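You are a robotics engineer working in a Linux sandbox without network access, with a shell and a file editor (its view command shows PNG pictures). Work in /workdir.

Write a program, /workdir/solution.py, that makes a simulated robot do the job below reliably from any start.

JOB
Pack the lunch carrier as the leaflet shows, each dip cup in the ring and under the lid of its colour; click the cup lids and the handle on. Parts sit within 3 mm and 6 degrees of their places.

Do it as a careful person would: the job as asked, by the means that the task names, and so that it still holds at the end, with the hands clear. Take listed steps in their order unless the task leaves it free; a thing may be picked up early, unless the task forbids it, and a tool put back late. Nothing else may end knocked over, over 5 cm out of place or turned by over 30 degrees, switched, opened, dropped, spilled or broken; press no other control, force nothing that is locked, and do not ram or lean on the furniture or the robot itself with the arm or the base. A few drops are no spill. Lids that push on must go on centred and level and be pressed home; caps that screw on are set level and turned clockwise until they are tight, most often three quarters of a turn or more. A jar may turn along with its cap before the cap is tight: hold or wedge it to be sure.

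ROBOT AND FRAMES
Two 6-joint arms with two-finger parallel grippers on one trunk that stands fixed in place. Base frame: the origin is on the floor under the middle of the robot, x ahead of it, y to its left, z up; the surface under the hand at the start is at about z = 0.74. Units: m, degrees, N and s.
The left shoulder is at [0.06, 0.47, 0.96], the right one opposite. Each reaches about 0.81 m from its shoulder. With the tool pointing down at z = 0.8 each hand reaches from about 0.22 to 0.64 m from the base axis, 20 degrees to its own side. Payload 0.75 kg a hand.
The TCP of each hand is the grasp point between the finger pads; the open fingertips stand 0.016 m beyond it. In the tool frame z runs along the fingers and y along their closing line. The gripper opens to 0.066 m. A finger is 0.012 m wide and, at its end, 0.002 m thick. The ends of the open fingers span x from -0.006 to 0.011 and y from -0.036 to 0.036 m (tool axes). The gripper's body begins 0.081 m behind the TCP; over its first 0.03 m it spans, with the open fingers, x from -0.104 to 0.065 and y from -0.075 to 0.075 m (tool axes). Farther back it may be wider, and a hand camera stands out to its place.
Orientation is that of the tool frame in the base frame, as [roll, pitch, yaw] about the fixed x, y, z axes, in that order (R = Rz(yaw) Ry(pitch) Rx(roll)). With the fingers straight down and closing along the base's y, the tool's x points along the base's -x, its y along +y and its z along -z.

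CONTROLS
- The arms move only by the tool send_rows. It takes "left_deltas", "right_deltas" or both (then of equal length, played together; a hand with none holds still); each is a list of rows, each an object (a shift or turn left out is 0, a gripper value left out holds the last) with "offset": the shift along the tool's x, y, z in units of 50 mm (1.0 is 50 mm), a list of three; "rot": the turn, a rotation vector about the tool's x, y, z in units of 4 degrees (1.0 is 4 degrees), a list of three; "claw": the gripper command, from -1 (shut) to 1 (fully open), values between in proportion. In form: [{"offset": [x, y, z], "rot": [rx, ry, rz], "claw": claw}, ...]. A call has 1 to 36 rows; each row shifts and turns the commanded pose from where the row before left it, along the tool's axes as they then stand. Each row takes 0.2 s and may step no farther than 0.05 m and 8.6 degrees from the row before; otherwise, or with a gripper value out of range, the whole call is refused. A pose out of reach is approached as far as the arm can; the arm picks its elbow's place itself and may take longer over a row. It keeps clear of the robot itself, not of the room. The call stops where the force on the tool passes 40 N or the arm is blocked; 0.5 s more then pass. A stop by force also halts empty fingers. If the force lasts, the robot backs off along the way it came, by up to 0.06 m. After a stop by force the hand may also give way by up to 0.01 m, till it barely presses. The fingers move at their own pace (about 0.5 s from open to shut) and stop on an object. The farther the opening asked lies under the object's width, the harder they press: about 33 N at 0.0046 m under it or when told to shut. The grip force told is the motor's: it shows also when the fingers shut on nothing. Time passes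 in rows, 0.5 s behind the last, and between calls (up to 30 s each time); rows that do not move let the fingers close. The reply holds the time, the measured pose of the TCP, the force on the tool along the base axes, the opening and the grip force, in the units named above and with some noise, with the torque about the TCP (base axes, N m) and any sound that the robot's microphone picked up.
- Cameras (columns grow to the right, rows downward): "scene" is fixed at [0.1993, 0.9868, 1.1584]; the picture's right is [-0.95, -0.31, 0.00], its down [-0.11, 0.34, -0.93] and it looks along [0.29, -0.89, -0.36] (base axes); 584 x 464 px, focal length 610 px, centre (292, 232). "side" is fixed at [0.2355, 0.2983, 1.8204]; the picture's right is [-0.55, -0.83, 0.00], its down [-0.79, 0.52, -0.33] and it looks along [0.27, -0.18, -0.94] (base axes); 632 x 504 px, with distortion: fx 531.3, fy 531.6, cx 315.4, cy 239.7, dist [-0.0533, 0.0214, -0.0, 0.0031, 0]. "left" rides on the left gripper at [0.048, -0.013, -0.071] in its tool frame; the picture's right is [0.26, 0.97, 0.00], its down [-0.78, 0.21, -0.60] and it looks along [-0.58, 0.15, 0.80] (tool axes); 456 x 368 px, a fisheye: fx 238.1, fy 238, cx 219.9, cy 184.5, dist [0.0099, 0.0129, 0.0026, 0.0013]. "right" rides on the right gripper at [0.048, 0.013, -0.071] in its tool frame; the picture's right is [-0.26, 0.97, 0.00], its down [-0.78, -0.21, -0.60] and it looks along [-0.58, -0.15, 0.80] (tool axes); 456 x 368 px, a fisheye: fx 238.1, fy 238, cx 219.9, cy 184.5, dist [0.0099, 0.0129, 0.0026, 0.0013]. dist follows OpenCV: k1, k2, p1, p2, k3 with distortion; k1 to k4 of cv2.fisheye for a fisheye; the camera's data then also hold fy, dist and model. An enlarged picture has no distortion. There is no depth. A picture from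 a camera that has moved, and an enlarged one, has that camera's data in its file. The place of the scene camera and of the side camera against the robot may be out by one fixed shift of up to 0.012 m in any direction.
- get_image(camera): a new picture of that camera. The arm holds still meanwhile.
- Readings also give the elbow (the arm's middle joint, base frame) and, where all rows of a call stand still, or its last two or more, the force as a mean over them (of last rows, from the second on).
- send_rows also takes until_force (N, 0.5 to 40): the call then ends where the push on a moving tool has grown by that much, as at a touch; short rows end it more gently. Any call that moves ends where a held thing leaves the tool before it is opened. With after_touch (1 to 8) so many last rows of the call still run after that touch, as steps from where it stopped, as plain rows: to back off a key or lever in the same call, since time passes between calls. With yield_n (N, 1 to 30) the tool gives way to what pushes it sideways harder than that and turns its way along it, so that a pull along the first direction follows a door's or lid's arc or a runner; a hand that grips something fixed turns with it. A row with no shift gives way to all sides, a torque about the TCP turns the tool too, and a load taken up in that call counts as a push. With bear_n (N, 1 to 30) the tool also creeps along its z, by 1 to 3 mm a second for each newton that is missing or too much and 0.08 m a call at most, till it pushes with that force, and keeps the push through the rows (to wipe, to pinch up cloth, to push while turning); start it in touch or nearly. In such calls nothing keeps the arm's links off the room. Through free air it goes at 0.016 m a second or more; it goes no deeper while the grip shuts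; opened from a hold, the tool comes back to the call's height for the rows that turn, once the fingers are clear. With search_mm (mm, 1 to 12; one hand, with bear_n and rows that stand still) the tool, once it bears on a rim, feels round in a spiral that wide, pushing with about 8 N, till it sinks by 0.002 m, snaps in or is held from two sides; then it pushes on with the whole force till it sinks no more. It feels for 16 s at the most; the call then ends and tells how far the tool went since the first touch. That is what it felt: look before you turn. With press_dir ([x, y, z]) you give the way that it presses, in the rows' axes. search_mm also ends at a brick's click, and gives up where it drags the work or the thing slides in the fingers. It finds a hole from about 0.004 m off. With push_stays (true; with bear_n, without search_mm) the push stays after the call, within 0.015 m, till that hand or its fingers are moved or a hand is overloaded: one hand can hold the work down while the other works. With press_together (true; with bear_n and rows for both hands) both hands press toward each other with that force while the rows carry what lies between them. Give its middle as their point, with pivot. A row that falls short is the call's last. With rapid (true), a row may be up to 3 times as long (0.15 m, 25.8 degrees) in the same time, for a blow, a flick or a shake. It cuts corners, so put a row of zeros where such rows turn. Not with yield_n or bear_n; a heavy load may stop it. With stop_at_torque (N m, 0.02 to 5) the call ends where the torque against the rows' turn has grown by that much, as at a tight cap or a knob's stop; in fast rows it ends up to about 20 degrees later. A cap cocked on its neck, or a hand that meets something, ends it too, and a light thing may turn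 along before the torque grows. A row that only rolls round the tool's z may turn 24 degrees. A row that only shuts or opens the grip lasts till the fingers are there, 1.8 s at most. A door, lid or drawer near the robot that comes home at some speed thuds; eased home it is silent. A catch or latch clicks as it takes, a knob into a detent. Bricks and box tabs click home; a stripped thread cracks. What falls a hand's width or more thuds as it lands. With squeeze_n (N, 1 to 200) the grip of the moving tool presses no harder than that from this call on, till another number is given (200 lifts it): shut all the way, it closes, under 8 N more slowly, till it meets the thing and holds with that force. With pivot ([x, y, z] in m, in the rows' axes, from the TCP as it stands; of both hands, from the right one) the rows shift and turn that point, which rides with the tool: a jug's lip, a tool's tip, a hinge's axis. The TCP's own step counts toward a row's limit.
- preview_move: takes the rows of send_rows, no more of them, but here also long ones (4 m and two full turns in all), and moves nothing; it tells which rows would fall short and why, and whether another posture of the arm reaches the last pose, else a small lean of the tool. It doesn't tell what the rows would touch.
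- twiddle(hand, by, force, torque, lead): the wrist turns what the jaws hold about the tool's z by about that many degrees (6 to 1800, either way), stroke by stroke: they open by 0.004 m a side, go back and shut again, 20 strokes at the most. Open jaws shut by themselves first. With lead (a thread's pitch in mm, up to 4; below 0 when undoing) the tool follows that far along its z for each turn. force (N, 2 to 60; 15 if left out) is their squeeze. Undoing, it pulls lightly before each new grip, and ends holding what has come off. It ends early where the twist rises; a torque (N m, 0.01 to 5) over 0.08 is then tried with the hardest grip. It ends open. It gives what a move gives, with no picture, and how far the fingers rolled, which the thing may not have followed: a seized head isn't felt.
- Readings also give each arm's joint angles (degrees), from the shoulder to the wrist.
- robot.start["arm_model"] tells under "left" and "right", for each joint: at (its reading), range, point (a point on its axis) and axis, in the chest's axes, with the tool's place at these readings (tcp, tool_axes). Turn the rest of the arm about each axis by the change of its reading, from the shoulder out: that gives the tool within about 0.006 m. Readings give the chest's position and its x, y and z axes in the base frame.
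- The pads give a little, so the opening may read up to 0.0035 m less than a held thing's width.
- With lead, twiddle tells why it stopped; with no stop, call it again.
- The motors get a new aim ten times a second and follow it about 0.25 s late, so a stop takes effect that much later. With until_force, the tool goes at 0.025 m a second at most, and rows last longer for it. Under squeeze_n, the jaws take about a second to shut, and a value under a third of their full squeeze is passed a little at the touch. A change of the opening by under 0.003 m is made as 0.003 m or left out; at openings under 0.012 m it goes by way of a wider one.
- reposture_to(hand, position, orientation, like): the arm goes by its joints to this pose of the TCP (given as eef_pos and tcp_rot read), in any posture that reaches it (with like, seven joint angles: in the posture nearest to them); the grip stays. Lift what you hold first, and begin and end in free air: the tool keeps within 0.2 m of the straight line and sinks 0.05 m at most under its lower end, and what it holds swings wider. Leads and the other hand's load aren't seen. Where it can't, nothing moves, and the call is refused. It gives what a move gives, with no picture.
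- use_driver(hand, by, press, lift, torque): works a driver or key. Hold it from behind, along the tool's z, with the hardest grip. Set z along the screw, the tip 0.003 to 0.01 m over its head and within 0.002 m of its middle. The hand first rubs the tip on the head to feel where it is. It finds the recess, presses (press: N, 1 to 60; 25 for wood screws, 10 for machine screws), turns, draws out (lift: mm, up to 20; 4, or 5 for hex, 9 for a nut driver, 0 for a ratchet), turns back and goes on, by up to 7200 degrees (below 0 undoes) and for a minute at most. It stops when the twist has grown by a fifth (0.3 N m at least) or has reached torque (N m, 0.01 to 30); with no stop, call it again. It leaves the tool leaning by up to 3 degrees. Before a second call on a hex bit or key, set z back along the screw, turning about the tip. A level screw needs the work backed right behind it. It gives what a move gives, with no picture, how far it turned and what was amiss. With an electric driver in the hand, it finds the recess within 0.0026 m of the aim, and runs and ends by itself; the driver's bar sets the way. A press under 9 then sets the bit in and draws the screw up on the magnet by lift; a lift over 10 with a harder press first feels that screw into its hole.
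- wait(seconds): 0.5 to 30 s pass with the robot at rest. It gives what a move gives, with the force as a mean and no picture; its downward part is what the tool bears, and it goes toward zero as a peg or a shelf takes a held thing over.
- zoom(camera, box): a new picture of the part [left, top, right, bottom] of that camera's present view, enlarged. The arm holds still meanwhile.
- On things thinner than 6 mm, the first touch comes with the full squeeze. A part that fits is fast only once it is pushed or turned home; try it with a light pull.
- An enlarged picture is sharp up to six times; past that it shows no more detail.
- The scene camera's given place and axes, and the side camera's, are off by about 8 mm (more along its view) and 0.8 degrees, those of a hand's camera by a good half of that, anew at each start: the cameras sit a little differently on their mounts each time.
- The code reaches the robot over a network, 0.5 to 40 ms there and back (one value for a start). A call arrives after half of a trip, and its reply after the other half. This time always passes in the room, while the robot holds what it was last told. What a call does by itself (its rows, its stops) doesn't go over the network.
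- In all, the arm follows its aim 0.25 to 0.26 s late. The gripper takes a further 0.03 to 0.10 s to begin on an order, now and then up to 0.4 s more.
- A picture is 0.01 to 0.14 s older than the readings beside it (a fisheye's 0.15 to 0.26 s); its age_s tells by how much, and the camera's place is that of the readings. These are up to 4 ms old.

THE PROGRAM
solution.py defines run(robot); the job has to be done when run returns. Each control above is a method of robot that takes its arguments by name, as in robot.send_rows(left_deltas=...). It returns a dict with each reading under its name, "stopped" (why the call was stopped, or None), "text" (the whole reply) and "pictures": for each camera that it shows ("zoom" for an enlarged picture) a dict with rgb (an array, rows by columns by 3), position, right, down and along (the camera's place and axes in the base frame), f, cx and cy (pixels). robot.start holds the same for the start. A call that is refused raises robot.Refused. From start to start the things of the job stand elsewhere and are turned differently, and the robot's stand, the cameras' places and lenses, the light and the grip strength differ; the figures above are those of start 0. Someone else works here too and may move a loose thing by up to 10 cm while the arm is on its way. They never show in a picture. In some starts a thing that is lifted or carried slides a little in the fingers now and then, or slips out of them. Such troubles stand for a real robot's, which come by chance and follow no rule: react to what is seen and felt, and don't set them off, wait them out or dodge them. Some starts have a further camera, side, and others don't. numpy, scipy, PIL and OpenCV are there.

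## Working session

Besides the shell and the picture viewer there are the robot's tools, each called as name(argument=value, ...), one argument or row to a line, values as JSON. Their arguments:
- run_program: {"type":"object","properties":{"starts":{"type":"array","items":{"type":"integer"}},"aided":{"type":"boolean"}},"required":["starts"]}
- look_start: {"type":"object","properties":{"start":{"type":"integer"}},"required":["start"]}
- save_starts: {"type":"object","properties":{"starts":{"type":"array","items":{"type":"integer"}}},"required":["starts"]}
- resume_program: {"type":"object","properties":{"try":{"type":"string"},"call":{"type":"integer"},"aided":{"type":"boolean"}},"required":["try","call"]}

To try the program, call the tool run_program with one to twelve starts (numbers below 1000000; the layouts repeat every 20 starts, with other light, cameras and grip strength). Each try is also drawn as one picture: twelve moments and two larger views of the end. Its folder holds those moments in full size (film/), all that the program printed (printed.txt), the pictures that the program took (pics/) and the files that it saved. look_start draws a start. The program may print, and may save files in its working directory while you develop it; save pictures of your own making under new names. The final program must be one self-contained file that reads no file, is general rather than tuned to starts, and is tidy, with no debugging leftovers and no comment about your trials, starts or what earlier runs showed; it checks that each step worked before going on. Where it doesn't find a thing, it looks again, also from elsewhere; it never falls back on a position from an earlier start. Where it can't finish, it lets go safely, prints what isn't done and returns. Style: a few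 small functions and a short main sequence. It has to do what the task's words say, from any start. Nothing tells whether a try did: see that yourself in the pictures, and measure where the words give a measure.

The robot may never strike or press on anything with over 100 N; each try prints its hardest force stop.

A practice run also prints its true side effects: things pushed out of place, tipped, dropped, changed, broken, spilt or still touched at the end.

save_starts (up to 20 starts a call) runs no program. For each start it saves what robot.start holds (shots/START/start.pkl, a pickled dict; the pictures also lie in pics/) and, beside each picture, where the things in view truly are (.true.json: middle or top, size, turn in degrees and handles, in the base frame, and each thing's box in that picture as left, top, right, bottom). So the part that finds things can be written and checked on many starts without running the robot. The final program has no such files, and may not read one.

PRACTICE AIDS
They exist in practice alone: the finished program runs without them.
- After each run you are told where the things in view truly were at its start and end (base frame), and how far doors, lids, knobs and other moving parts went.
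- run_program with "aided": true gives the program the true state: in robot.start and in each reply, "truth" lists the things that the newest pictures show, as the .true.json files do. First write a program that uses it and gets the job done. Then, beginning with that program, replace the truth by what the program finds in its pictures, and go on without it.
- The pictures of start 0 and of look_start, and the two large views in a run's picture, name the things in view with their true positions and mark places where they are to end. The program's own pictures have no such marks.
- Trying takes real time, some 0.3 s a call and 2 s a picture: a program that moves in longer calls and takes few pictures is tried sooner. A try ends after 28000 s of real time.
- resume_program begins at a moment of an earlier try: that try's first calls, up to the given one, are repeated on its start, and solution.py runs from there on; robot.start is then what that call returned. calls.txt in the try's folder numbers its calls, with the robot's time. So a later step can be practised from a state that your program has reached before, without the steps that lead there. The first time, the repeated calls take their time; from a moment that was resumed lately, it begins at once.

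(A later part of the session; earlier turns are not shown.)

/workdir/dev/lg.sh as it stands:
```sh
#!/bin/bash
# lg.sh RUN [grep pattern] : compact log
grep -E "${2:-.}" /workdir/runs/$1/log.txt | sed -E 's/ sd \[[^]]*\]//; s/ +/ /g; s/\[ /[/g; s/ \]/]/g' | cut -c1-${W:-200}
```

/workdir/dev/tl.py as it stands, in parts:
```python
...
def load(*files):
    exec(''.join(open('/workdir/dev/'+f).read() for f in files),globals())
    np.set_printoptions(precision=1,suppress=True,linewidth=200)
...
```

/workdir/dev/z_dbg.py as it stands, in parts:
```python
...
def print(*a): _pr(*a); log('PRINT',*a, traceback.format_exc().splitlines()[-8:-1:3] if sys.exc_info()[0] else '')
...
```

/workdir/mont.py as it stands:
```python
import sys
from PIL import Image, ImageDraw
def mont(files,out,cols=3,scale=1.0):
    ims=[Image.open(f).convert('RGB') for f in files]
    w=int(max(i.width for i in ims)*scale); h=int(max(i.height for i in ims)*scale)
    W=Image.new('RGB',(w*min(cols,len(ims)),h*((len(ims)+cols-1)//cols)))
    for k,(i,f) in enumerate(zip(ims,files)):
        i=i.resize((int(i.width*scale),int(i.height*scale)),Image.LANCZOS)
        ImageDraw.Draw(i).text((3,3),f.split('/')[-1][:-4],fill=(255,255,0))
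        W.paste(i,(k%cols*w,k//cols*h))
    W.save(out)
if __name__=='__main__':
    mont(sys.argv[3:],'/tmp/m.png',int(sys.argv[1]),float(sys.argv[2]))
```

```bash
cd /workdir/dev; cat /tmp/w2.py; cat t_set.py; ls ../runs | tail -30
```

```text
exec(open('/workdir/dev/t_set.py').read().split('for d in sorted')[0])
import collections
D=[]
for d in sorted(glob.glob('/workdir/runs/03[6-9]_*')+glob.glob('/workdir/runs/04[05]_*')):
    run=os.path.basename(d)
    if not os.path.exists(d+'/state1.pkl'): continue
    I=info(run); S=pickle.load(open(d+'/state1.pkl','rb'))
    true={}
    F=list(views(run,lambda f:f['who']=='examine' and I.get(f['n'],('',))[0]=='examine<scan' and f['call']<=S['calls']))
    for v,f in F: true.setdefault(f['name'],I[f['n']][1]/1e3)
    for v,f in F:
        part=PARTS[f['name']]
        if not part.colour or f['q']<part.least or abs(f['T'][2,3]-f['T0'][2,3])>.015: continue
        if v.sees(outline_points(part.outline,f['T'],v.pose[:3,3])).mean()<.6: continue
        what=[n for n,p in true.items() if norm(p[:2]-f['T'][:2,3])<.03 and n!='frame' and 'tray' not in n]
        pts=apply(f['T'],circle(*part.paint,60)[0]); pts=pts[np.argsort(norm(pts-v.pose[:3,3],axis=1))[:12]]
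        c=np.median(v.sample(v.layers['any'],v.project(pts)[None])[0],0)
        eye=apply(inv(f['T']),v.pose[:3,3]); slope=(norm(eye[:2])-part.paint[0])/eye[2]
        D.append((run,f['n'],f['name'],what[0] if what else '?',c[0]-c[1],c[1]-c[2],slope,has_colour(v,f['name'],f['T'])))
pickle.dump(D,open('/tmp/D.pkl','wb'))
im=np.full((800,900,3),255,np.uint8); P=lambda a,b:(int(350+a*550),int(520-b*450))
cv2.line(im,P(-1,0),P(1,0),(0,0,0)); cv2.line(im,P(0,-1),P(0,1.2),(0,0,0))
for k in np.arange(-.6,1.1,.2): cv2.putText(im,f'{k:.1f}',P(k,-.03),0,.4,(0,0,0)); cv2.putText(im,f'{k:.1f}',P(.005,k),0,.4,(0,0,0))
C={'blue':(0,0,255),'red':(255,0,0),'yellow':(220,180,0),'green':(0,160,0),'lid':(0,200,255),'handle':(120,60,0),'?':(128,128,128)}
for run,n,name,what,a,b,slope,ok in D:
    col=C[what.split()[0]]
    if 'tin' in what: cv2.circle(im,P(a,b),5,col,-1 if slope>.15 else 1)
    else: cv2.drawMarker(im,P(a,b),col,cv2.MARKER_CROSS,7)
    if ok!=(what==name): print(run,n,name,what,round(a,2),round(b,2),round(slope,2),ok)
Image.fromarray(im).save('/tmp/m.png')
__name__='x'
exec(open('/workdir/dev/t_cal2.py').read())
load('a_geom.py','b_shapes.py','c_view.py','d_arm.py','e_world.py','f_plan.py','g_steps.py')
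import re,os
def info(run):
    R={}
    for l in open(f'/workdir/runs/{run}/log.txt'):
        m=re.search(r'fit#(\d+) (\S+) .*\| true \[([^\]]*)\] yaw (\S+) tilt (\S+)',l)
        if m: R[int(m[1])]=(m[2],np.array(m[3].split(),float),float(m[4]),float(m[5]))
    return R
for d in sorted(glob.glob('/workdir/runs/03[45]_*')):
    run=os.path.basename(d); I=info(run); last=-1; out=[]
    for v,f in views(run,lambda f:f['who']=='track' and f['name'].endswith('cup')):
        if I[f['n']][0]!='track<centre_on' or f['T0'][2,3]>.86 or f['call']==last: continue
        last=f['call']; c=f['name'].split()[0]
        T,q,_=v.refine(partial(cup_top_outline,c),f['T0'],.001)
        out.append(f"{f['q']:.2f}/{q:.2f} dz {(T[2,3]-f['T'][2,3])*1e3:.1f}")
    print(run,*out,sep=' | ')
039_start36
039_start37
039_start38
039_start39
040_start40
040_start41
040_start42
040_start43
040_start44
040_start45
040_start46
040_start47
040_start48
040_start49
041_start49
042_start49
043_start49
044_start49
045_start50
045_start51
045_start52
045_start53
045_start54
045_start55
045_start56
045_start57
045_start58
045_start59
045_start60
045_start61
```

```bash
cd /workdir/dev; OMP_NUM_THREADS=1 python /tmp/w2.py 2>&1 | tail -50
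```

```text
036_start14 18 yellow tin yellow tin 0.19 0.37 0.13 False
036_start15 15 handle ? 0.36 0.35 17.47 True
036_start15 16 yellow tin yellow tin 0.11 0.28 0.05 False
036_start17 22 yellow tin yellow tin 0.1 0.25 0.05 False
036_start18 15 blue tin blue tin -0.01 -0.09 0.12 False
036_start19 20 yellow tin yellow tin 0.08 0.17 0.02 False
036_start28 15 yellow tin yellow tin 0.06 0.07 -0.01 False
037_start21 23 handle ? 0.39 0.34 5.22 True
037_start21 24 yellow tin yellow tin 0.09 0.07 -0.04 False
037_start23 17 yellow tin yellow tin 0.12 0.24 0.05 False
037_start26 4 blue tin blue tin -0.01 -0.07 0.1 False
037_start26 14 blue tin blue tin 0.04 -0.0 0.04 False
037_start27 18 handle ? 0.32 0.2 -2.08 True
038_start29 14 yellow tin yellow tin 0.15 0.34 0.13 False
038_start30 15 yellow tin yellow tin 0.19 0.33 0.13 False
038_start31 15 yellow tin yellow tin 0.1 0.2 0.03 False
038_start33 17 handle ? 0.28 0.2 2.07 True
038_start33 18 yellow tin yellow tin 0.2 0.38 0.15 False
038_start34 13 yellow tin yellow tin 0.2 0.33 0.13 False
038_start34 17 yellow tin yellow tin 0.13 0.07 -0.05 False
039_start29 14 yellow tin yellow tin 0.15 0.33 0.13 False
039_start35 14 handle ? 0.38 0.35 24.02 True
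039_start35 15 yellow tin yellow tin 0.11 0.25 0.05 False
039_start37 13 yellow tin yellow tin 0.14 0.32 0.06 False
039_start38 16 blue tin blue tin -0.02 -0.08 0.12 False
039_start39 14 yellow tin yellow tin 0.15 0.28 0.05 False
040_start40 17 yellow cap yellow cap 0.08 0.12 0.59 False
040_start41 15 handle ? 0.36 0.33 5.02 True
040_start41 16 yellow tin yellow tin 0.06 0.1 -0.06 False
040_start43 12 yellow tin yellow tin 0.19 0.34 0.07 False
040_start46 4 blue tin blue tin 0.0 -0.04 0.08 False
040_start46 13 blue tin blue tin 0.06 0.02 0.04 False
040_start47 15 handle ? 0.28 0.22 -2.09 True
040_start48 13 yellow tin yellow tin 0.1 0.08 -0.03 False
040_start49 16 yellow tin yellow tin 0.12 0.32 0.13 False
045_start50 13 yellow tin yellow tin 0.16 0.31 0.14 False
045_start51 13 yellow tin yellow tin 0.15 0.26 0.05 False
045_start52 12 blue tin blue tin 0.11 -0.01 0.11 False
045_start53 14 handle ? 0.28 0.21 1.99 True
045_start54 13 yellow tin yellow tin 0.16 0.42 0.14 False
045_start55 17 handle ? 0.3 0.24 21.23 True
045_start55 18 yellow tin yellow tin 0.08 0.22 0.02 False
045_start57 14 yellow tin yellow tin 0.16 0.27 0.06 False
045_start57 18 yellow tin yellow tin 0.14 0.16 0.0 False
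045_start58 11 blue tin blue tin -0.01 -0.1 0.12 False
045_start59 14 yellow tin yellow tin 0.08 0.14 0.04 False
045_start61 15 handle ? 0.37 0.33 4.99 True
045_start61 16 yellow tin yellow tin 0.07 0.11 -0.05 False
```

View /tmp/m.png

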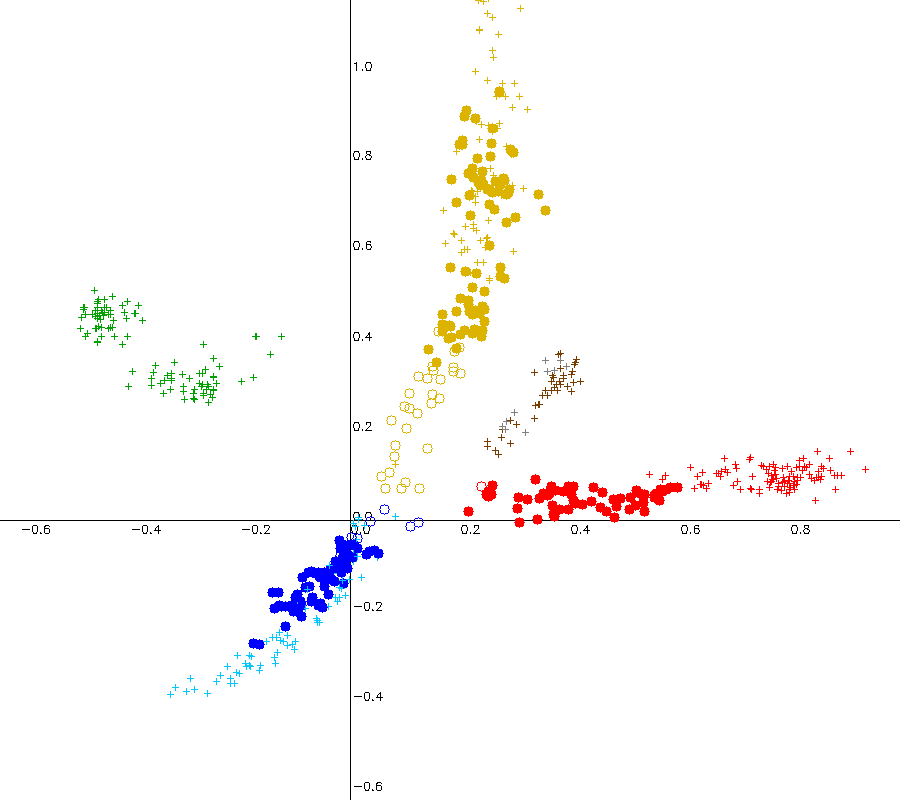

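```bash
cd /workdir/dev; grep -n "STOPPED" ../runs/045_start55/log.txt | head; cat ctx.sh; ./ctx.sh 045_start55 STOPPED 14 6 1; ls ../runs/045_start55 | grep -v "^f0" ; ls ../runs/045_start55/film
```

```text
120:[124 209s]    STOPPED stopped in row 6 (left hand): the force on the tool passed its limit at 40 N (the readings are from after the stop); the commanded pose is now the measured one
148:[148 242s]    STOPPED stopped in row 6 (left hand): the force on the tool passed its limit at 40 N (the readings are from after the stop); the commanded pose is now the measured one
171:[167 270s]    STOPPED stopped in row 8 (left hand): the force on the tool passed its limit at 40 N (the readings are from after the stop); the commanded pose is now the measured one
186:[179 288s]    STOPPED stopped in row 3 (left hand): the force on the tool passed its limit at 41 N (the readings are from after the stop); the commanded pose is now the measured one
215:[204 323s]    STOPPED stopped in row 7 (left hand): the force on the tool passed its limit at 47 N (the readings are from after the stop); the commanded pose is now the measured one
240:[225 354s]    STOPPED stopped in row 3 (left hand): the force on the tool passed its limit at 40 N (the readings are from after the stop); the commanded pose is now the measured one
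#!/bin/bash
# ctx.sh RUN pattern before after [max lines]
W=260 /workdir/dev/lg.sh $1 | grep -v "move . \(park\|hover\|find\)\| grip " | sed -E 's/ q \[[^]]*\] F/ F/; s/ moved \[[^]]*\]//; s/ foot.*//; s/^\[([0-9]+) [0-9]+s\]/\1/; s/ gap [0-9.]+$//' | grep -m${5:-1} -B$3 -A$4 -E "$2" | cut -c1-150
103 move r pick_up to [553.6 -280.1 762.6] miss [1.3 -0.4 1.6] 0.5deg F [-9. -2.6 4.5]
105 move r pick_up to [556.3 -280.6 803.8] miss [-2.3 0. -8.8] 1.2deg F [-3.3 -0.8 -6.4]
106 move r set_down to [554. -280.6 1020.] miss [-0.7 -2.8 -2.9] 0.4deg F [-2.5 -0.9 -7.3]
107 move r set_down to [281.1 8.6 1020.] miss [1.5 -0.4 1.3] 0.3deg F [-3.9 -8.5 -1.8]
108 move r set_down to [281.1 8.6 804.6] miss [-2. 3.1 3.] 0.6deg F [3.2 3.8 3.8]
109 fit#32 track<set_down green cap q 0.75 [279.5 10.6 788.1] yaw 90.6 lean [-0.8 0.3] | true [282. 5. 792.] yaw -27.0 tilt 0
110 move r set_down to [281.6 4.1 777.5] miss [-0.3 11. 13.3] 2.3deg F [2.4 7.1 14.3]
111 move r set_down to [281.6 4.1 757.5] miss [3.4 15.5 31.8] 4.3deg F [-3.6 -2.8 28.6]
113 move r let_go to [282.8 5.8 837.] miss [-0.2 -6.9 -10.9] 1.8deg F [6.7 13.8 -4.6]
114 fit#33 examine<set_down green cap q 0.76 [283.8 17.7 742.1] yaw 90.0 lean [-1.1 -0.1] | true [286. 12. 745.] yaw -26.0 tilt 0
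114 plan green cap 0.3s left start [283.8 17.3 742.1] yaw -30.0 lean [-0. -0.] axis [0.41, 0.0, -0.91] goal [430. 496.1 744.] yaw -90.0 lean [0. 0.] c
120 fit#34 examine<pick_up green cap q 0.78 [282.3 3.4 740.5] yaw -30.0 lean [0.2 -0.2] | true [286. 12. 745.] yaw -26.0 tilt 0
121 move l pick_up to [261.8 15.4 804.2] miss [-2.2 -17.5 33.3] 4.7deg F [-10.9 12.3 33.3]
123 fit#35 pick_up<fetch green cap q 0.80 [281.6 3.8 740.6] yaw -30.0 lean [0. -0.1] | true [286. 12. 745.] yaw -26.0 tilt 0
124 STOPPED stopped in row 6 (left hand): the force on the tool passed its limit at 40 N (the readings are from after the stop); the commanded pose is
124 move l pick_up to [269.9 10.6 781.5] miss [-4.8 -18.6 58.4] 6.2deg F [0.9 -0.3 1.]
124 PRINT Trouble: the left arm stopped: stopped in row 6 (left hand): the force on the tool passed its limit at 40 N (the readings are from after the
126 ANCHOR
127 move l let_go to [245.8 6.7 883.7] miss [2.6 4.3 -14.] 1.8deg F [3.7 -10. -4.8]
130 ANCHOR
131 ANCHOR
calls.txt
film
film.png
fits.pkl
log.txt
moves.pkl
pics
printed.txt
solution.py
state0.pkl
state1.pkl
state10.pkl
state11.pkl
state12.pkl
state13.pkl
state2.pkl
state3.pkl
state4.pkl
state5.pkl
state6.pkl
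state7.pkl
state8.pkl
state9.pkl
wr.pkl
00_0s.png
01_35s.png
02_90s.png
03_117s.png
04_188s.png
05_265s.png
06_372s.png
07_511s.png
08_705s.png
09_829s.png
10_979s.png
11_1118s.png
```

```bash
cd /workdir; python mont.py 2 1 runs/045_start55/film/04_188s.png runs/045_start55/film/05_265s.png; sed -n 95,135p runs/045_start55/log.txt | cut -c1-220
```

```text
[100 170s]  grip r (np.float64(0.055),) gap 54.7 force 0.0
[101 170s]   fit#31 pick_up<fetch green cap q 0.71 [ 553.6 -280.1  744.2] yaw 15.0 lean [-0.1  0.1] moved [-0.4 -0.4  0.6] sd [0.2 0.1 0.4] | true [ 553. -280.  749.] yaw -102.0 tilt 0 foot [0.744, 0.755]
[102 171s]  move r pick_up to [ 548.6 -281.5  787. ] miss [2.  3.4 0.5] 0.2deg q [ 1. 41.  6.] F [-12.7  -4.5   3.2] gap 54.7
[103 173s]  move r pick_up to [ 553.6 -280.1  762.6] miss [ 1.3 -0.4  1.6] 0.5deg q [ 1. 38.  5.] F [-9.  -2.6  4.5] gap 54.7
[104 174s]  grip r (0,) gap 38.7 force 18.3
[105 176s]  move r pick_up to [ 556.3 -280.6  803.8] miss [-2.3  0.  -8.8] 1.2deg q [ 1. 44.  5.] F [-3.3 -0.8 -6.4] gap 38.7
[106 178s]  move r set_down to [ 554.  -280.6 1020. ] miss [-0.7 -2.8 -2.9] 0.4deg q [ 2. 79.  4.] F [-2.5 -0.9 -7.3] gap 38.7
[107 182s]  move r set_down to [ 281.1    8.6 1020. ] miss [ 1.5 -0.4  1.3] 0.3deg q [  8.  80. -29.] F [-3.9 -8.5 -1.8] gap 38.7
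[108 184s]  move r set_down to [281.1   8.6 804.6] miss [-2.   3.1  3. ] 0.6deg q [ 10.  46. -34.] F [3.2 3.8 3.8] gap 38.7
[109 184s]   fit#32 track<set_down green cap q 0.75 [279.5  10.6 788.1] yaw 90.6 lean [-0.8  0.3] moved [1.5 1.3 0. ] sd [0.1 0.3 0.3] | true [282.   5. 792.] yaw -27.0 tilt 0 foot [0.786, 0.797]
[110 186s]  move r set_down to [281.6   4.1 777.5] miss [-0.3 11.  13.3] 2.3deg q [ 12.  41. -35.] F [ 2.4  7.1 14.3] gap 38.7
[111 188s]  move r set_down to [281.6   4.1 757.5] miss [ 3.4 15.5 31.8] 4.3deg q [ 12.  38. -36.] F [-3.6 -2.8 28.6] gap 38.7
[112 189s]  grip r (0.0477,) gap 47.7 force 0.1
[113 191s]  move r let_go to [282.8   5.8 837. ] miss [ -0.2  -6.9 -10.9] 1.8deg q [ 11.  43. -36.] F [ 6.7 13.8 -4.6] gap 47.7
[114 191s]   fit#33 examine<set_down green cap q 0.76 [283.8  17.7 742.1] yaw 90.0 lean [-1.1 -0.1] moved [ 3.8 11.7  2.1] sd [0.1 0.4 0.5] | true [286.  12. 745.] yaw -26.0 tilt 0 foot [0.74, 0.751]
[114 191s] plan green cap 0.3s left start [283.8  17.3 742.1] yaw -30.0 lean [-0. -0.] axis [0.41, 0.0, -0.91] goal [430.  496.1 744. ] yaw -90.0 lean [0. 0.] clear 6 9
[115 194s]  move r park to [ 282.6   -1.1 1020. ] miss [ 0.3 -2.1  4.3] 0.3deg q [  9.  75. -31.] F [-3.1 -3.8 -7.3] gap 47.7
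[116 198s]  move r park to [ 300. -380. 1050.] miss [-2.9 -2.4  0.3] 0.3deg q [ 2. 86. 17.] F [9.  3.5 4. ] gap 47.7
[117 199s]  grip l (0.066,) gap 65.6 force 0.0
[118 202s]  move l hover_over to [ 270.1   25.2 1020. ] miss [-2.5 -1.   0.1] 0.2deg q [ 18.  64. -46.] F [-3.1  9.9 -1.3] gap 65.6
[119 205s]  move l hover_over to [270.1  25.2 824.4] miss [-0.8 -5.2 12. ] 1.3deg q [ 30.  34. -62.] F [-3.7 -0.5 20.7] gap 65.6
[120 205s]   fit#34 examine<pick_up green cap q 0.78 [282.3   3.4 740.5] yaw -30.0 lean [ 0.2 -0.2] moved [ -1.6 -13.9  -1.6] sd [0.4 0.3 0.6] | true [286.  12. 745.] yaw -26.0 tilt 0 foot [0.74, 0.751]
[121 206s]  move l pick_up to [261.8  15.4 804.2] miss [ -2.2 -17.5  33.3] 4.7deg q [ 33.  32. -66.] F [-10.9  12.3  33.3] gap 65.6
[122 207s]  grip l (np.float64(0.051284255433138484),) gap 53.8 force 7.3
[123 207s]   fit#35 pick_up<fetch green cap q 0.80 [281.6   3.8 740.6] yaw -30.0 lean [ 0.  -0.1] moved [-0.7  0.3  0.2] sd [0.3 0.2 0.5] | true [286.  12. 745.] yaw -26.0 tilt 0 foot [0.74, 0.751]
[124 209s]    STOPPED stopped in row 6 (left hand): the force on the tool passed its limit at 40 N (the readings are from after the stop); the commanded pose is now the measured one
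[124 209s]  move l pick_up to [269.9  10.6 781.5] miss [ -4.8 -18.6  58.4] 6.2deg q [ 34.  32. -65.] F [ 0.9 -0.3  1. ] gap 51.2
[124 209s] PRINT Trouble: the left arm stopped: stopped in row 6 (left hand): the force on the tool passed its limit at 40 N (the readings are from after the stop); the commanded pose is now the measured one. ['    self.
[125 210s]  grip l (0.060200000000000004,) gap 60.2 force 0.0
[126 211s]    ANCHOR
[127 212s]  move l let_go to [245.8   6.7 883.7] miss [  2.6   4.3 -14. ] 1.8deg q [ 30.  37. -63.] F [  3.7 -10.   -4.8] gap 60.2
[128 214s]  move l park to [ 248.4   11.  1020. ] miss [ 0.9  0.6 -7.9] 0.9deg q [ 21.  60. -49.] F [-0.1 -0.5 -6.5] gap 60.2
[129 218s]  move l park to [ 300.  380. 1050.] miss [-1.   0.2  4.3] 0.7deg q [  1.  87. -21.] F [ 1.4 -1.3 -4.4] gap 60.2
[130 218s]    ANCHOR
[131 219s]    ANCHOR
[132 220s]  grip l (0.066,) gap 65.9 force 0.0
[133 222s]  move l find to [ 340.  260. 1050.] miss [-0.2 -2.8 -5.2] 1.1deg q [  1.  87. -38.] F [-4.9  4.5 -2.3] gap 65.9
[135 222s]   fit#36 examine<scan green cap q 0.73 [284.9   6.2 735.2] yaw -0.0 lean [ 0.6 -0.3] moved [-1.1 -5.2 -8.8] sd [0.2 1.2 1.7] | true [286.  12. 745.] yaw -26.0 tilt 0 foot [0.74, 0.751]
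[136 223s]  grip l (0.066,) gap 65.9 force 0.0
[137 226s]  move l hover_over to [ 286.2    9.7 1020. ] miss [ 1.  -0.6 -5.5] 0.7deg q [ 1. 96. -0.] F [-7.9 16.7 -6.6] gap 65.9
[138 229s]  move l hover_over to [291.5  -1.3 826.5] miss [-1.7  1.3  8.7] 0.4deg q [ 1. 66. -0.] F [-4.1  4.6 15.5] gap 65.9
```

View /tmp/m.png

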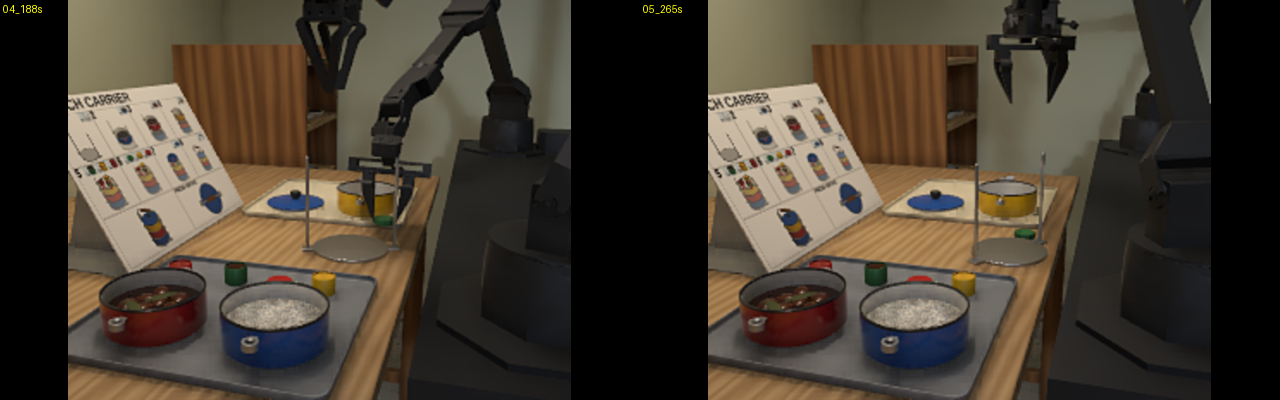

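```bash
cd /workdir; grep -n "frame" runs/045_start55/log.txt | head -20 | cut -c1-230; python - <<'E'
import pickle,numpy as np
S=pickle.load(open('/workdir/runs/045_start55/state1.pkl','rb'))
for k,T in S['places'].items(): print(k,(T[:3,3]*1e3).round(), round(np.degrees(np.arctan2(T[1,0],T[0,0]))))
E
```

```text
11:[15 11s]   fit#2 examine<scan frame q 0.77 [409.8  70.2 740.4] yaw 15.5 lean [1.1 0.3] moved [ 1.4 -1.4  0.4] sd [0.2 0.3 0.5] | true [409.  72. 824.] yaw 16.0 tilt 0 foot [0.74, 0.908]
40:[50 46s] STEP 1 place_frame ['frame'] cpu 20
281:[262 416s] plan frame 0.4s left start [408.2  75.5 740. ] yaw -164.5 lean [0. 0.] axis [0.0, 0.0, -1.0] goal [300.   76.1 740. ] yaw 180.0 lean [0. 0.] clear 84 44
286:[267 424s]   fit#61 examine<pick_up frame q 0.16 [435.6  94.2 732.2] yaw -164.9 lean [-1.7  2. ] moved [27.4 18.7 -7.8] sd [0.3 0.5 0.8] | true [295.  92. 824.] yaw 46.0 tilt 0 foot [0.74, 0.908]
287:[267 424s] PRINT Trouble: the frame is not where it was. ['    set_down(bench, *fetch(bench, name, [T for spot in spots for T in turned(name, spot)], 0.035))', '    pick_up(bench, *way[:-1])', "    raise Failed(f'the {name} is
295:[276 435s]   fit#62 examine<scan frame q 0.78 [294.2  90.6 741.2] yaw 46.3 lean [ 0.1 -0.1] moved [1.4 0.1 1.2] sd [0.2 0.3 0.4] | true [295.  92. 824.] yaw 46.0 tilt 0 foot [0.74, 0.908]
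296:[276 435s] plan frame 0.4s left start [294.4  90.3 740. ] yaw -133.7 lean [ 0. -0.] axis [0.0, 0.0, -1.0] goal [300.   76.1 740. ] yaw 180.0 lean [0. 0.] clear 35 44
300:[280 441s]   fit#63 examine<pick_up frame q 0.76 [293.5  87.7 740.6] yaw -134.1 lean [-0.1 -0.1] moved [-0.9 -2.6  0.6] sd [0.1 0.2 0.4] | true [295.  92. 824.] yaw 46.0 tilt 0 foot [0.74, 0.908]
303:[283 446s]   fit#64 pick_up<fetch frame q 0.75 [292.5  87.2 741.6] yaw -134.1 lean [ 0.  -0.1] moved [-1.1 -0.4  1. ] sd [0.2 0.1 0.3] | true [295.  92. 824.] yaw 46.0 tilt 0 foot [0.74, 0.908]
311:[291 457s]   fit#65 track<set_down frame q 0.75 [293.9  75.3 777.8] yaw 178.5 lean [ 0.4 -2. ] moved [-5.7 -2.7 -2.8] sd [0.3 0.2 0.5] | true [299.  80. 859.] yaw -1.0 tilt 2 foot [0.773, 0.946]
316:[296 464s]   fit#66 examine<set_down frame q 0.78 [302.4  72.9 743.5] yaw 179.4 lean [0.3 0.1] moved [ 2.4 -3.2  3.5] sd [0.3 0.2 0.5] | true [304.  78. 824.] yaw 0.0 tilt 0 foot [0.74, 0.908]
338:[316 499s]   fit#70 see_past<watch frame q 0.76 [297.   85.7 742.9] yaw 179.4 lean [-0.9 -0.3] moved [-5.2 12.1 -0.5] sd [0.1 0.2 0.3] | true [304.  78. 824.] yaw 0.0 tilt 0 foot [0.74, 0.908]
387:[357 563s]   fit#83 see_past<watch frame q 0.70 [297.7  82.1 740.7] yaw 178.8 lean [0.2 0.2] moved [-0.2 -0.4  0. ] sd [0.1 0.2 0.2] | true [303.  78. 824.] yaw -1.0 tilt 0 foot [0.74, 0.908]
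431:[395 627s]   fit#94 see_past<watch frame q 0.60 [304.1  76.3 740.3] yaw 179.9 lean [-0.3  0. ] moved [ 6.9 -6.4 -0.7] sd [0.1 0.3 0.2] | true [304.  79. 824.] yaw 0.0 tilt 0 foot [0.74, 0.908]
719:[640 972s]   fit#166 see_past<watch frame q 0.58 [302.7  73.1 740.6] yaw -178.5 lean [-0.1  0.4] moved [1.6 0.8 0.2] sd [0.1 0.3 0.1] | true [303.  78. 824.] yaw 1.0 tilt 0 foot [0.74, 0.908]
760:[676 1036s]   fit#177 see_past<watch frame q 0.58 [302.8  72.4 740. ] yaw -178.2 lean [0.7 0.6] moved [ 0.9 -0.6 -0.4] sd [0.1 0.3 0.2] | true [303.  78. 824.] yaw 1.0 tilt 0 foot [0.74, 0.908]
left tray [429. 378. 740.] 0
frame [408.  76. 740.] 16
blue tin [350. 430. 744.] 90
red tin [510. 428. 744.] 90
red cap [397. 283. 744.] 0
red cup [548. 298. 744.] 0
green cup [465. 283. 744.] 0
yellow cup [328. 281. 744.] 0
right tray [ 423. -186.  740.] 0
lid [ 504. -136.  744.] 0
handle [ 342. -301.  754.] 110
yellow tin [ 344. -141.  744.] 90
green cap [ 547. -277.  744.] 0
yellow cap [ 496. -359.  744.] 0
```

```bash
cd /workdir; python mont.py 2 1 runs/045_start55/film/0[0123]_*.png; grep -c "is not where it was" runs/03[4-9]_*/printed.txt runs/04*/printed.txt | grep -v ":0"; sed -n 40,94p runs/045_start55/log.txt | grep -v grip | cut -c1-130
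```

```text
runs/034_start2/printed.txt:2
runs/034_start3/printed.txt:4
runs/034_start4/printed.txt:6
runs/034_start5/printed.txt:3
runs/034_start6/printed.txt:3
runs/036_start28/printed.txt:2
runs/037_start24/printed.txt:6
runs/038_start24/printed.txt:1
runs/038_start29/printed.txt:8
runs/040_start41/printed.txt:1
runs/045_start52/printed.txt:1
runs/045_start55/printed.txt:1
[50 46s] STEP 1 place_frame ['frame'] cpu 20
[50 46s] plan yellow cap 0.2s None
[50 46s] plan yellow cap 0.3s right start [ 495.7 -359.5  744. ] yaw 90.0 lean [ 0. -0.] axis [0.21, 0.0, -0.98] goal [280.    6.1
[52 71s]  move r hover_over to [ 495.7 -371.9 1020. ] miss [-0.1  1.6  0.7] 0.2deg q [ 14.  83. -85.] F [-14.9  -0.8  -6.7] gap 65
[53 74s]  move r hover_over to [ 495.7 -371.9  831.8] miss [0.4 0.7 0.6] 0.6deg q [ 17.  53. -94.] F [3.4 1.7 4.5] gap 65.9
[54 74s]   fit#22 examine<pick_up yellow cap q 0.72 [ 502.8 -364.2  742.3] yaw 90.0 lean [-2.6 -0.1] moved [ 7.2 -4.7 -1.7] sd [0.
[55 75s]  move r pick_up to [ 502.9 -375.7  809.6] miss [ 0.8 -0.2  0.4] 0.3deg q [ 17.  51. -94.] F [-11.9  -1.    3.1] gap 65.9
[57 76s]   fit#23 pick_up<fetch yellow cap q 0.73 [ 502.9 -364.9  742. ] yaw 90.0 lean [-0.4  0.1] moved [ 0.1  0.4 -0.3] sd [0.1 
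[58 77s]  move r pick_up to [ 502.9 -370.4  784.8] miss [1.2 0.1 0.5] 0.2deg q [ 19.  47. -95.] F [ 4.5 -0.6  4.4] gap 55.0
[59 79s]  move r pick_up to [ 502.9 -365.   760.4] miss [0.3 0.5 0.3] 0.2deg q [ 20.  44. -96.] F [4.  0.4 4.1] gap 55.0
[61 82s]  move r pick_up to [ 503.2 -364.5  800.1] miss [-1.5  0.  -2.6] 0.2deg q [ 19.  48. -95.] F [ 0.4  0.5 -7.1] gap 38.7
[62 84s]  move r set_down to [ 501.7 -364.5 1020. ] miss [-2.5 -0.1 -3.7] 0.8deg q [ 14.  84. -85.] F [-1.6 -1.  -7.7] gap 38.7
[63 88s]  move r set_down to [ 280.3    6.6 1020. ] miss [-1.7 -0.2  3.1] 0.2deg q [  8.  80. -29.] F [ -8.3 -14.8  -5.9] gap 38.7
[64 90s]  move r set_down to [280.3   6.6 803.1] miss [-0.4  1.6  2.5] 0.5deg q [ 11.  45. -34.] F [2.2 3.8 3.6] gap 38.7
[65 90s]   fit#24 track<set_down yellow cap q 0.80 [280.2   7.4 785.9] yaw 90.3 lean [-1.1  0. ] moved [ 0.6 -0.4 -1.6] sd [0.1 0.
[66 92s]  move r set_down to [280.1   5.3 777.7] miss [ 0.8 -0.4  0.4] 0.4deg q [ 11.  42. -35.] F [1.7 4.  3.7] gap 38.7
[67 94s]  move r set_down to [280.1   5.3 757.7] miss [ 1.5 -0.3  3.6] 0.2deg q [ 11.  40. -35.] F [-3.2 -9.3 12.1] gap 38.7
[69 96s]  move r let_go to [281.8  -5.8 809.2] miss [-0.2 -3.5 -4.2] 0.9deg q [ 10.  44. -35.] F [ 6.7 13.3 -4.7] gap 47.7
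[70 96s]   fit#25 examine<set_down yellow cap q 0.74 [280.9   3.7 742.2] yaw 90.0 lean [-0.9 -0.1] moved [ 0.9 -2.4  2.2] sd [0.1 
[70 96s] plan yellow cap 0.4s left start [280.9   3.3 742.2] yaw -90.0 lean [-0. -0.] axis [0.0, 0.0, -1.0] goal [430.  346.1 744.
[71 99s]  move r park to [ 281.6   -9.3 1020. ] miss [-0.7 -2.3 -0.3] 0.2deg q [  8.  78. -30.] F [-1.7 -2.8 -7.8] gap 47.7
[72 104s]  move r park to [ 300. -380. 1050.] miss [-0.5  1.3  3.6] 0.5deg q [ 2. 86. 18.] F [9.2 4.  3.6] gap 47.7
[74 109s]  move l hover_over to [ 273.9    3.8 1020. ] miss [-1.2 -0.3 -3.3] 0.4deg q [ 1. 96. 24.] F [-7.3 15.2 -5.5] gap 65.9
[75 111s]  move l hover_over to [280.9 -11.5 824.7] miss [-1.9  0.9 -3.4] 0.4deg q [ 1. 66. 24.] F [ 0.4 -2.1  3.8] gap 65.9
[76 111s]   fit#26 examine<pick_up yellow cap q 0.71 [281.5  -7.7 738.2] yaw -90.0 lean [2.2 0.8] moved [  0.6 -10.9  -4. ] sd [0.
[77 112s]  move l pick_up to [281.1 -10.1 806.2] miss [-0.8  0.  -2.5] 0.1deg q [ 1. 64. 24.] F [ 0.1 -2.6  3.5] gap 65.9
[79 113s]   fit#27 pick_up<fetch yellow cap q 0.77 [281.1  -7.2 739.2] yaw -90.0 lean [0.2 0.1] moved [-0.  -0.5  1. ] sd [0.1 0.2
[80 114s]  move l pick_up to [281.  -10.4 782.2] miss [-0.1 -1.2  0.5] 0.4deg q [ 1. 61. 25.] F [ 1.1 -1.3  4.4] gap 55.0
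[81 116s]  move l pick_up to [281.1 -10.5 757.2] miss [-0.9  0.1  0.1] 0.2deg q [ 1. 58. 25.] F [ 2.  -3.3  3.3] gap 55.0
[83 119s]  move l pick_up to [280.  -10.3 797. ] miss [-0.2  0.9 -8.2] 0.8deg q [ 1. 63. 25.] F [ 0.5 -2.9 -6.6] gap 38.7
[84 122s]  move l set_down to [ 272.7    6.  1020. ] miss [-0.5  0.5 -8.1] 0.8deg q [ 1. 97. 24.] F [-4.3  9.1 -6.1] gap 38.7
[85 125s]  move l set_down to [ 428.9  342.9 1020. ] miss [ 0.6 -1.   4.7] 0.5deg q [ 1. 83. 70.] F [-7.6  1.8 -4.3] gap 38.7
[86 127s]  move l set_down to [428.9 342.9 806.8] miss [2.2 1.3 2.8] 0.5deg q [ 1. 45. 71.] F [ 1.4 -1.7  4.9] gap 38.7
[87 127s]   fit#28 track<set_down yellow cap q 0.73 [431.5 346.9 792. ] yaw -89.9 lean [0.3 1.5] moved [-0.9 -0.5  0.1] sd [0.1 0.
[88 129s]  move l set_down to [427.5 342.1 779.6] miss [ 1.  -0.2  0.5] 0.4deg q [ 1. 41. 71.] F [ 1.4 -0.8  4.2] gap 38.7
[89 131s]  move l set_down to [427.5 342.1 759.6] miss [ 0.1 -0.   1. ] 0.1deg q [ 1. 38. 71.] F [1.6 0.5 6.8] gap 38.7
[91 134s]  move l let_go to [427.8 342.2 810.7] miss [0.6 0.1 0.3] 0.2deg q [ 1. 46. 71.] F [-0.5 -0.6 -6.1] gap 47.7
[92 134s]   fit#29 examine<set_down yellow cap q 0.68 [428.2 345.3 742.6] yaw -90.0 lean [1.2 1. ] moved [-1.8 -0.8 -1.4] sd [0.2 
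[92 134s] plan green cap 0.2s None
[92 134s] plan green cap 0.5s right start [ 547.  -277.2  744. ] yaw 15.0 lean [-0. -0.] axis [0.21, 0.0, -0.98] goal [280.    6.1
[93 158s]  move l park to [ 428.4  342.3 1020. ] miss [-1.   1.2  1.1] 0.4deg q [ 1. 83. 71.] F [ 0.3 -0.5 -6.3] gap 47.7
[94 162s]  move l park to [ 300.  380. 1050.] miss [-1.9  1.9  2.4] 0.4deg q [  2.  87. -21.] F [ 7.9 -1.6  2.8] gap 47.7
[96 165s]  move r hover_over to [ 535.  -280.4 1020. ] miss [ 0.7 -1.   2.3] 0.2deg q [ 1. 76.  6.] F [-16.   -6.9  -6.6] gap 65.9
[97 168s]  move r hover_over to [ 535.  -280.4  831.8] miss [-0.9 -1.9 -2.3] 0.5deg q [ 1. 45.  6.] F [3.6 1.4 3.8] gap 65.9
[98 168s]   fit#30 examine<pick_up green cap q 0.72 [ 554.1 -279.5  743.6] yaw 15.0 lean [-0.6  0.1] moved [ 7.1 -2.3 -0.4] sd [0.
[99 169s]  move r pick_up to [ 544.  -282.4  810.9] miss [ 1.2 -1.9 -1.6] 0.5deg q [ 1. 42.  6.] F [-13.2  -4.4   2.6] gap 65.9
```

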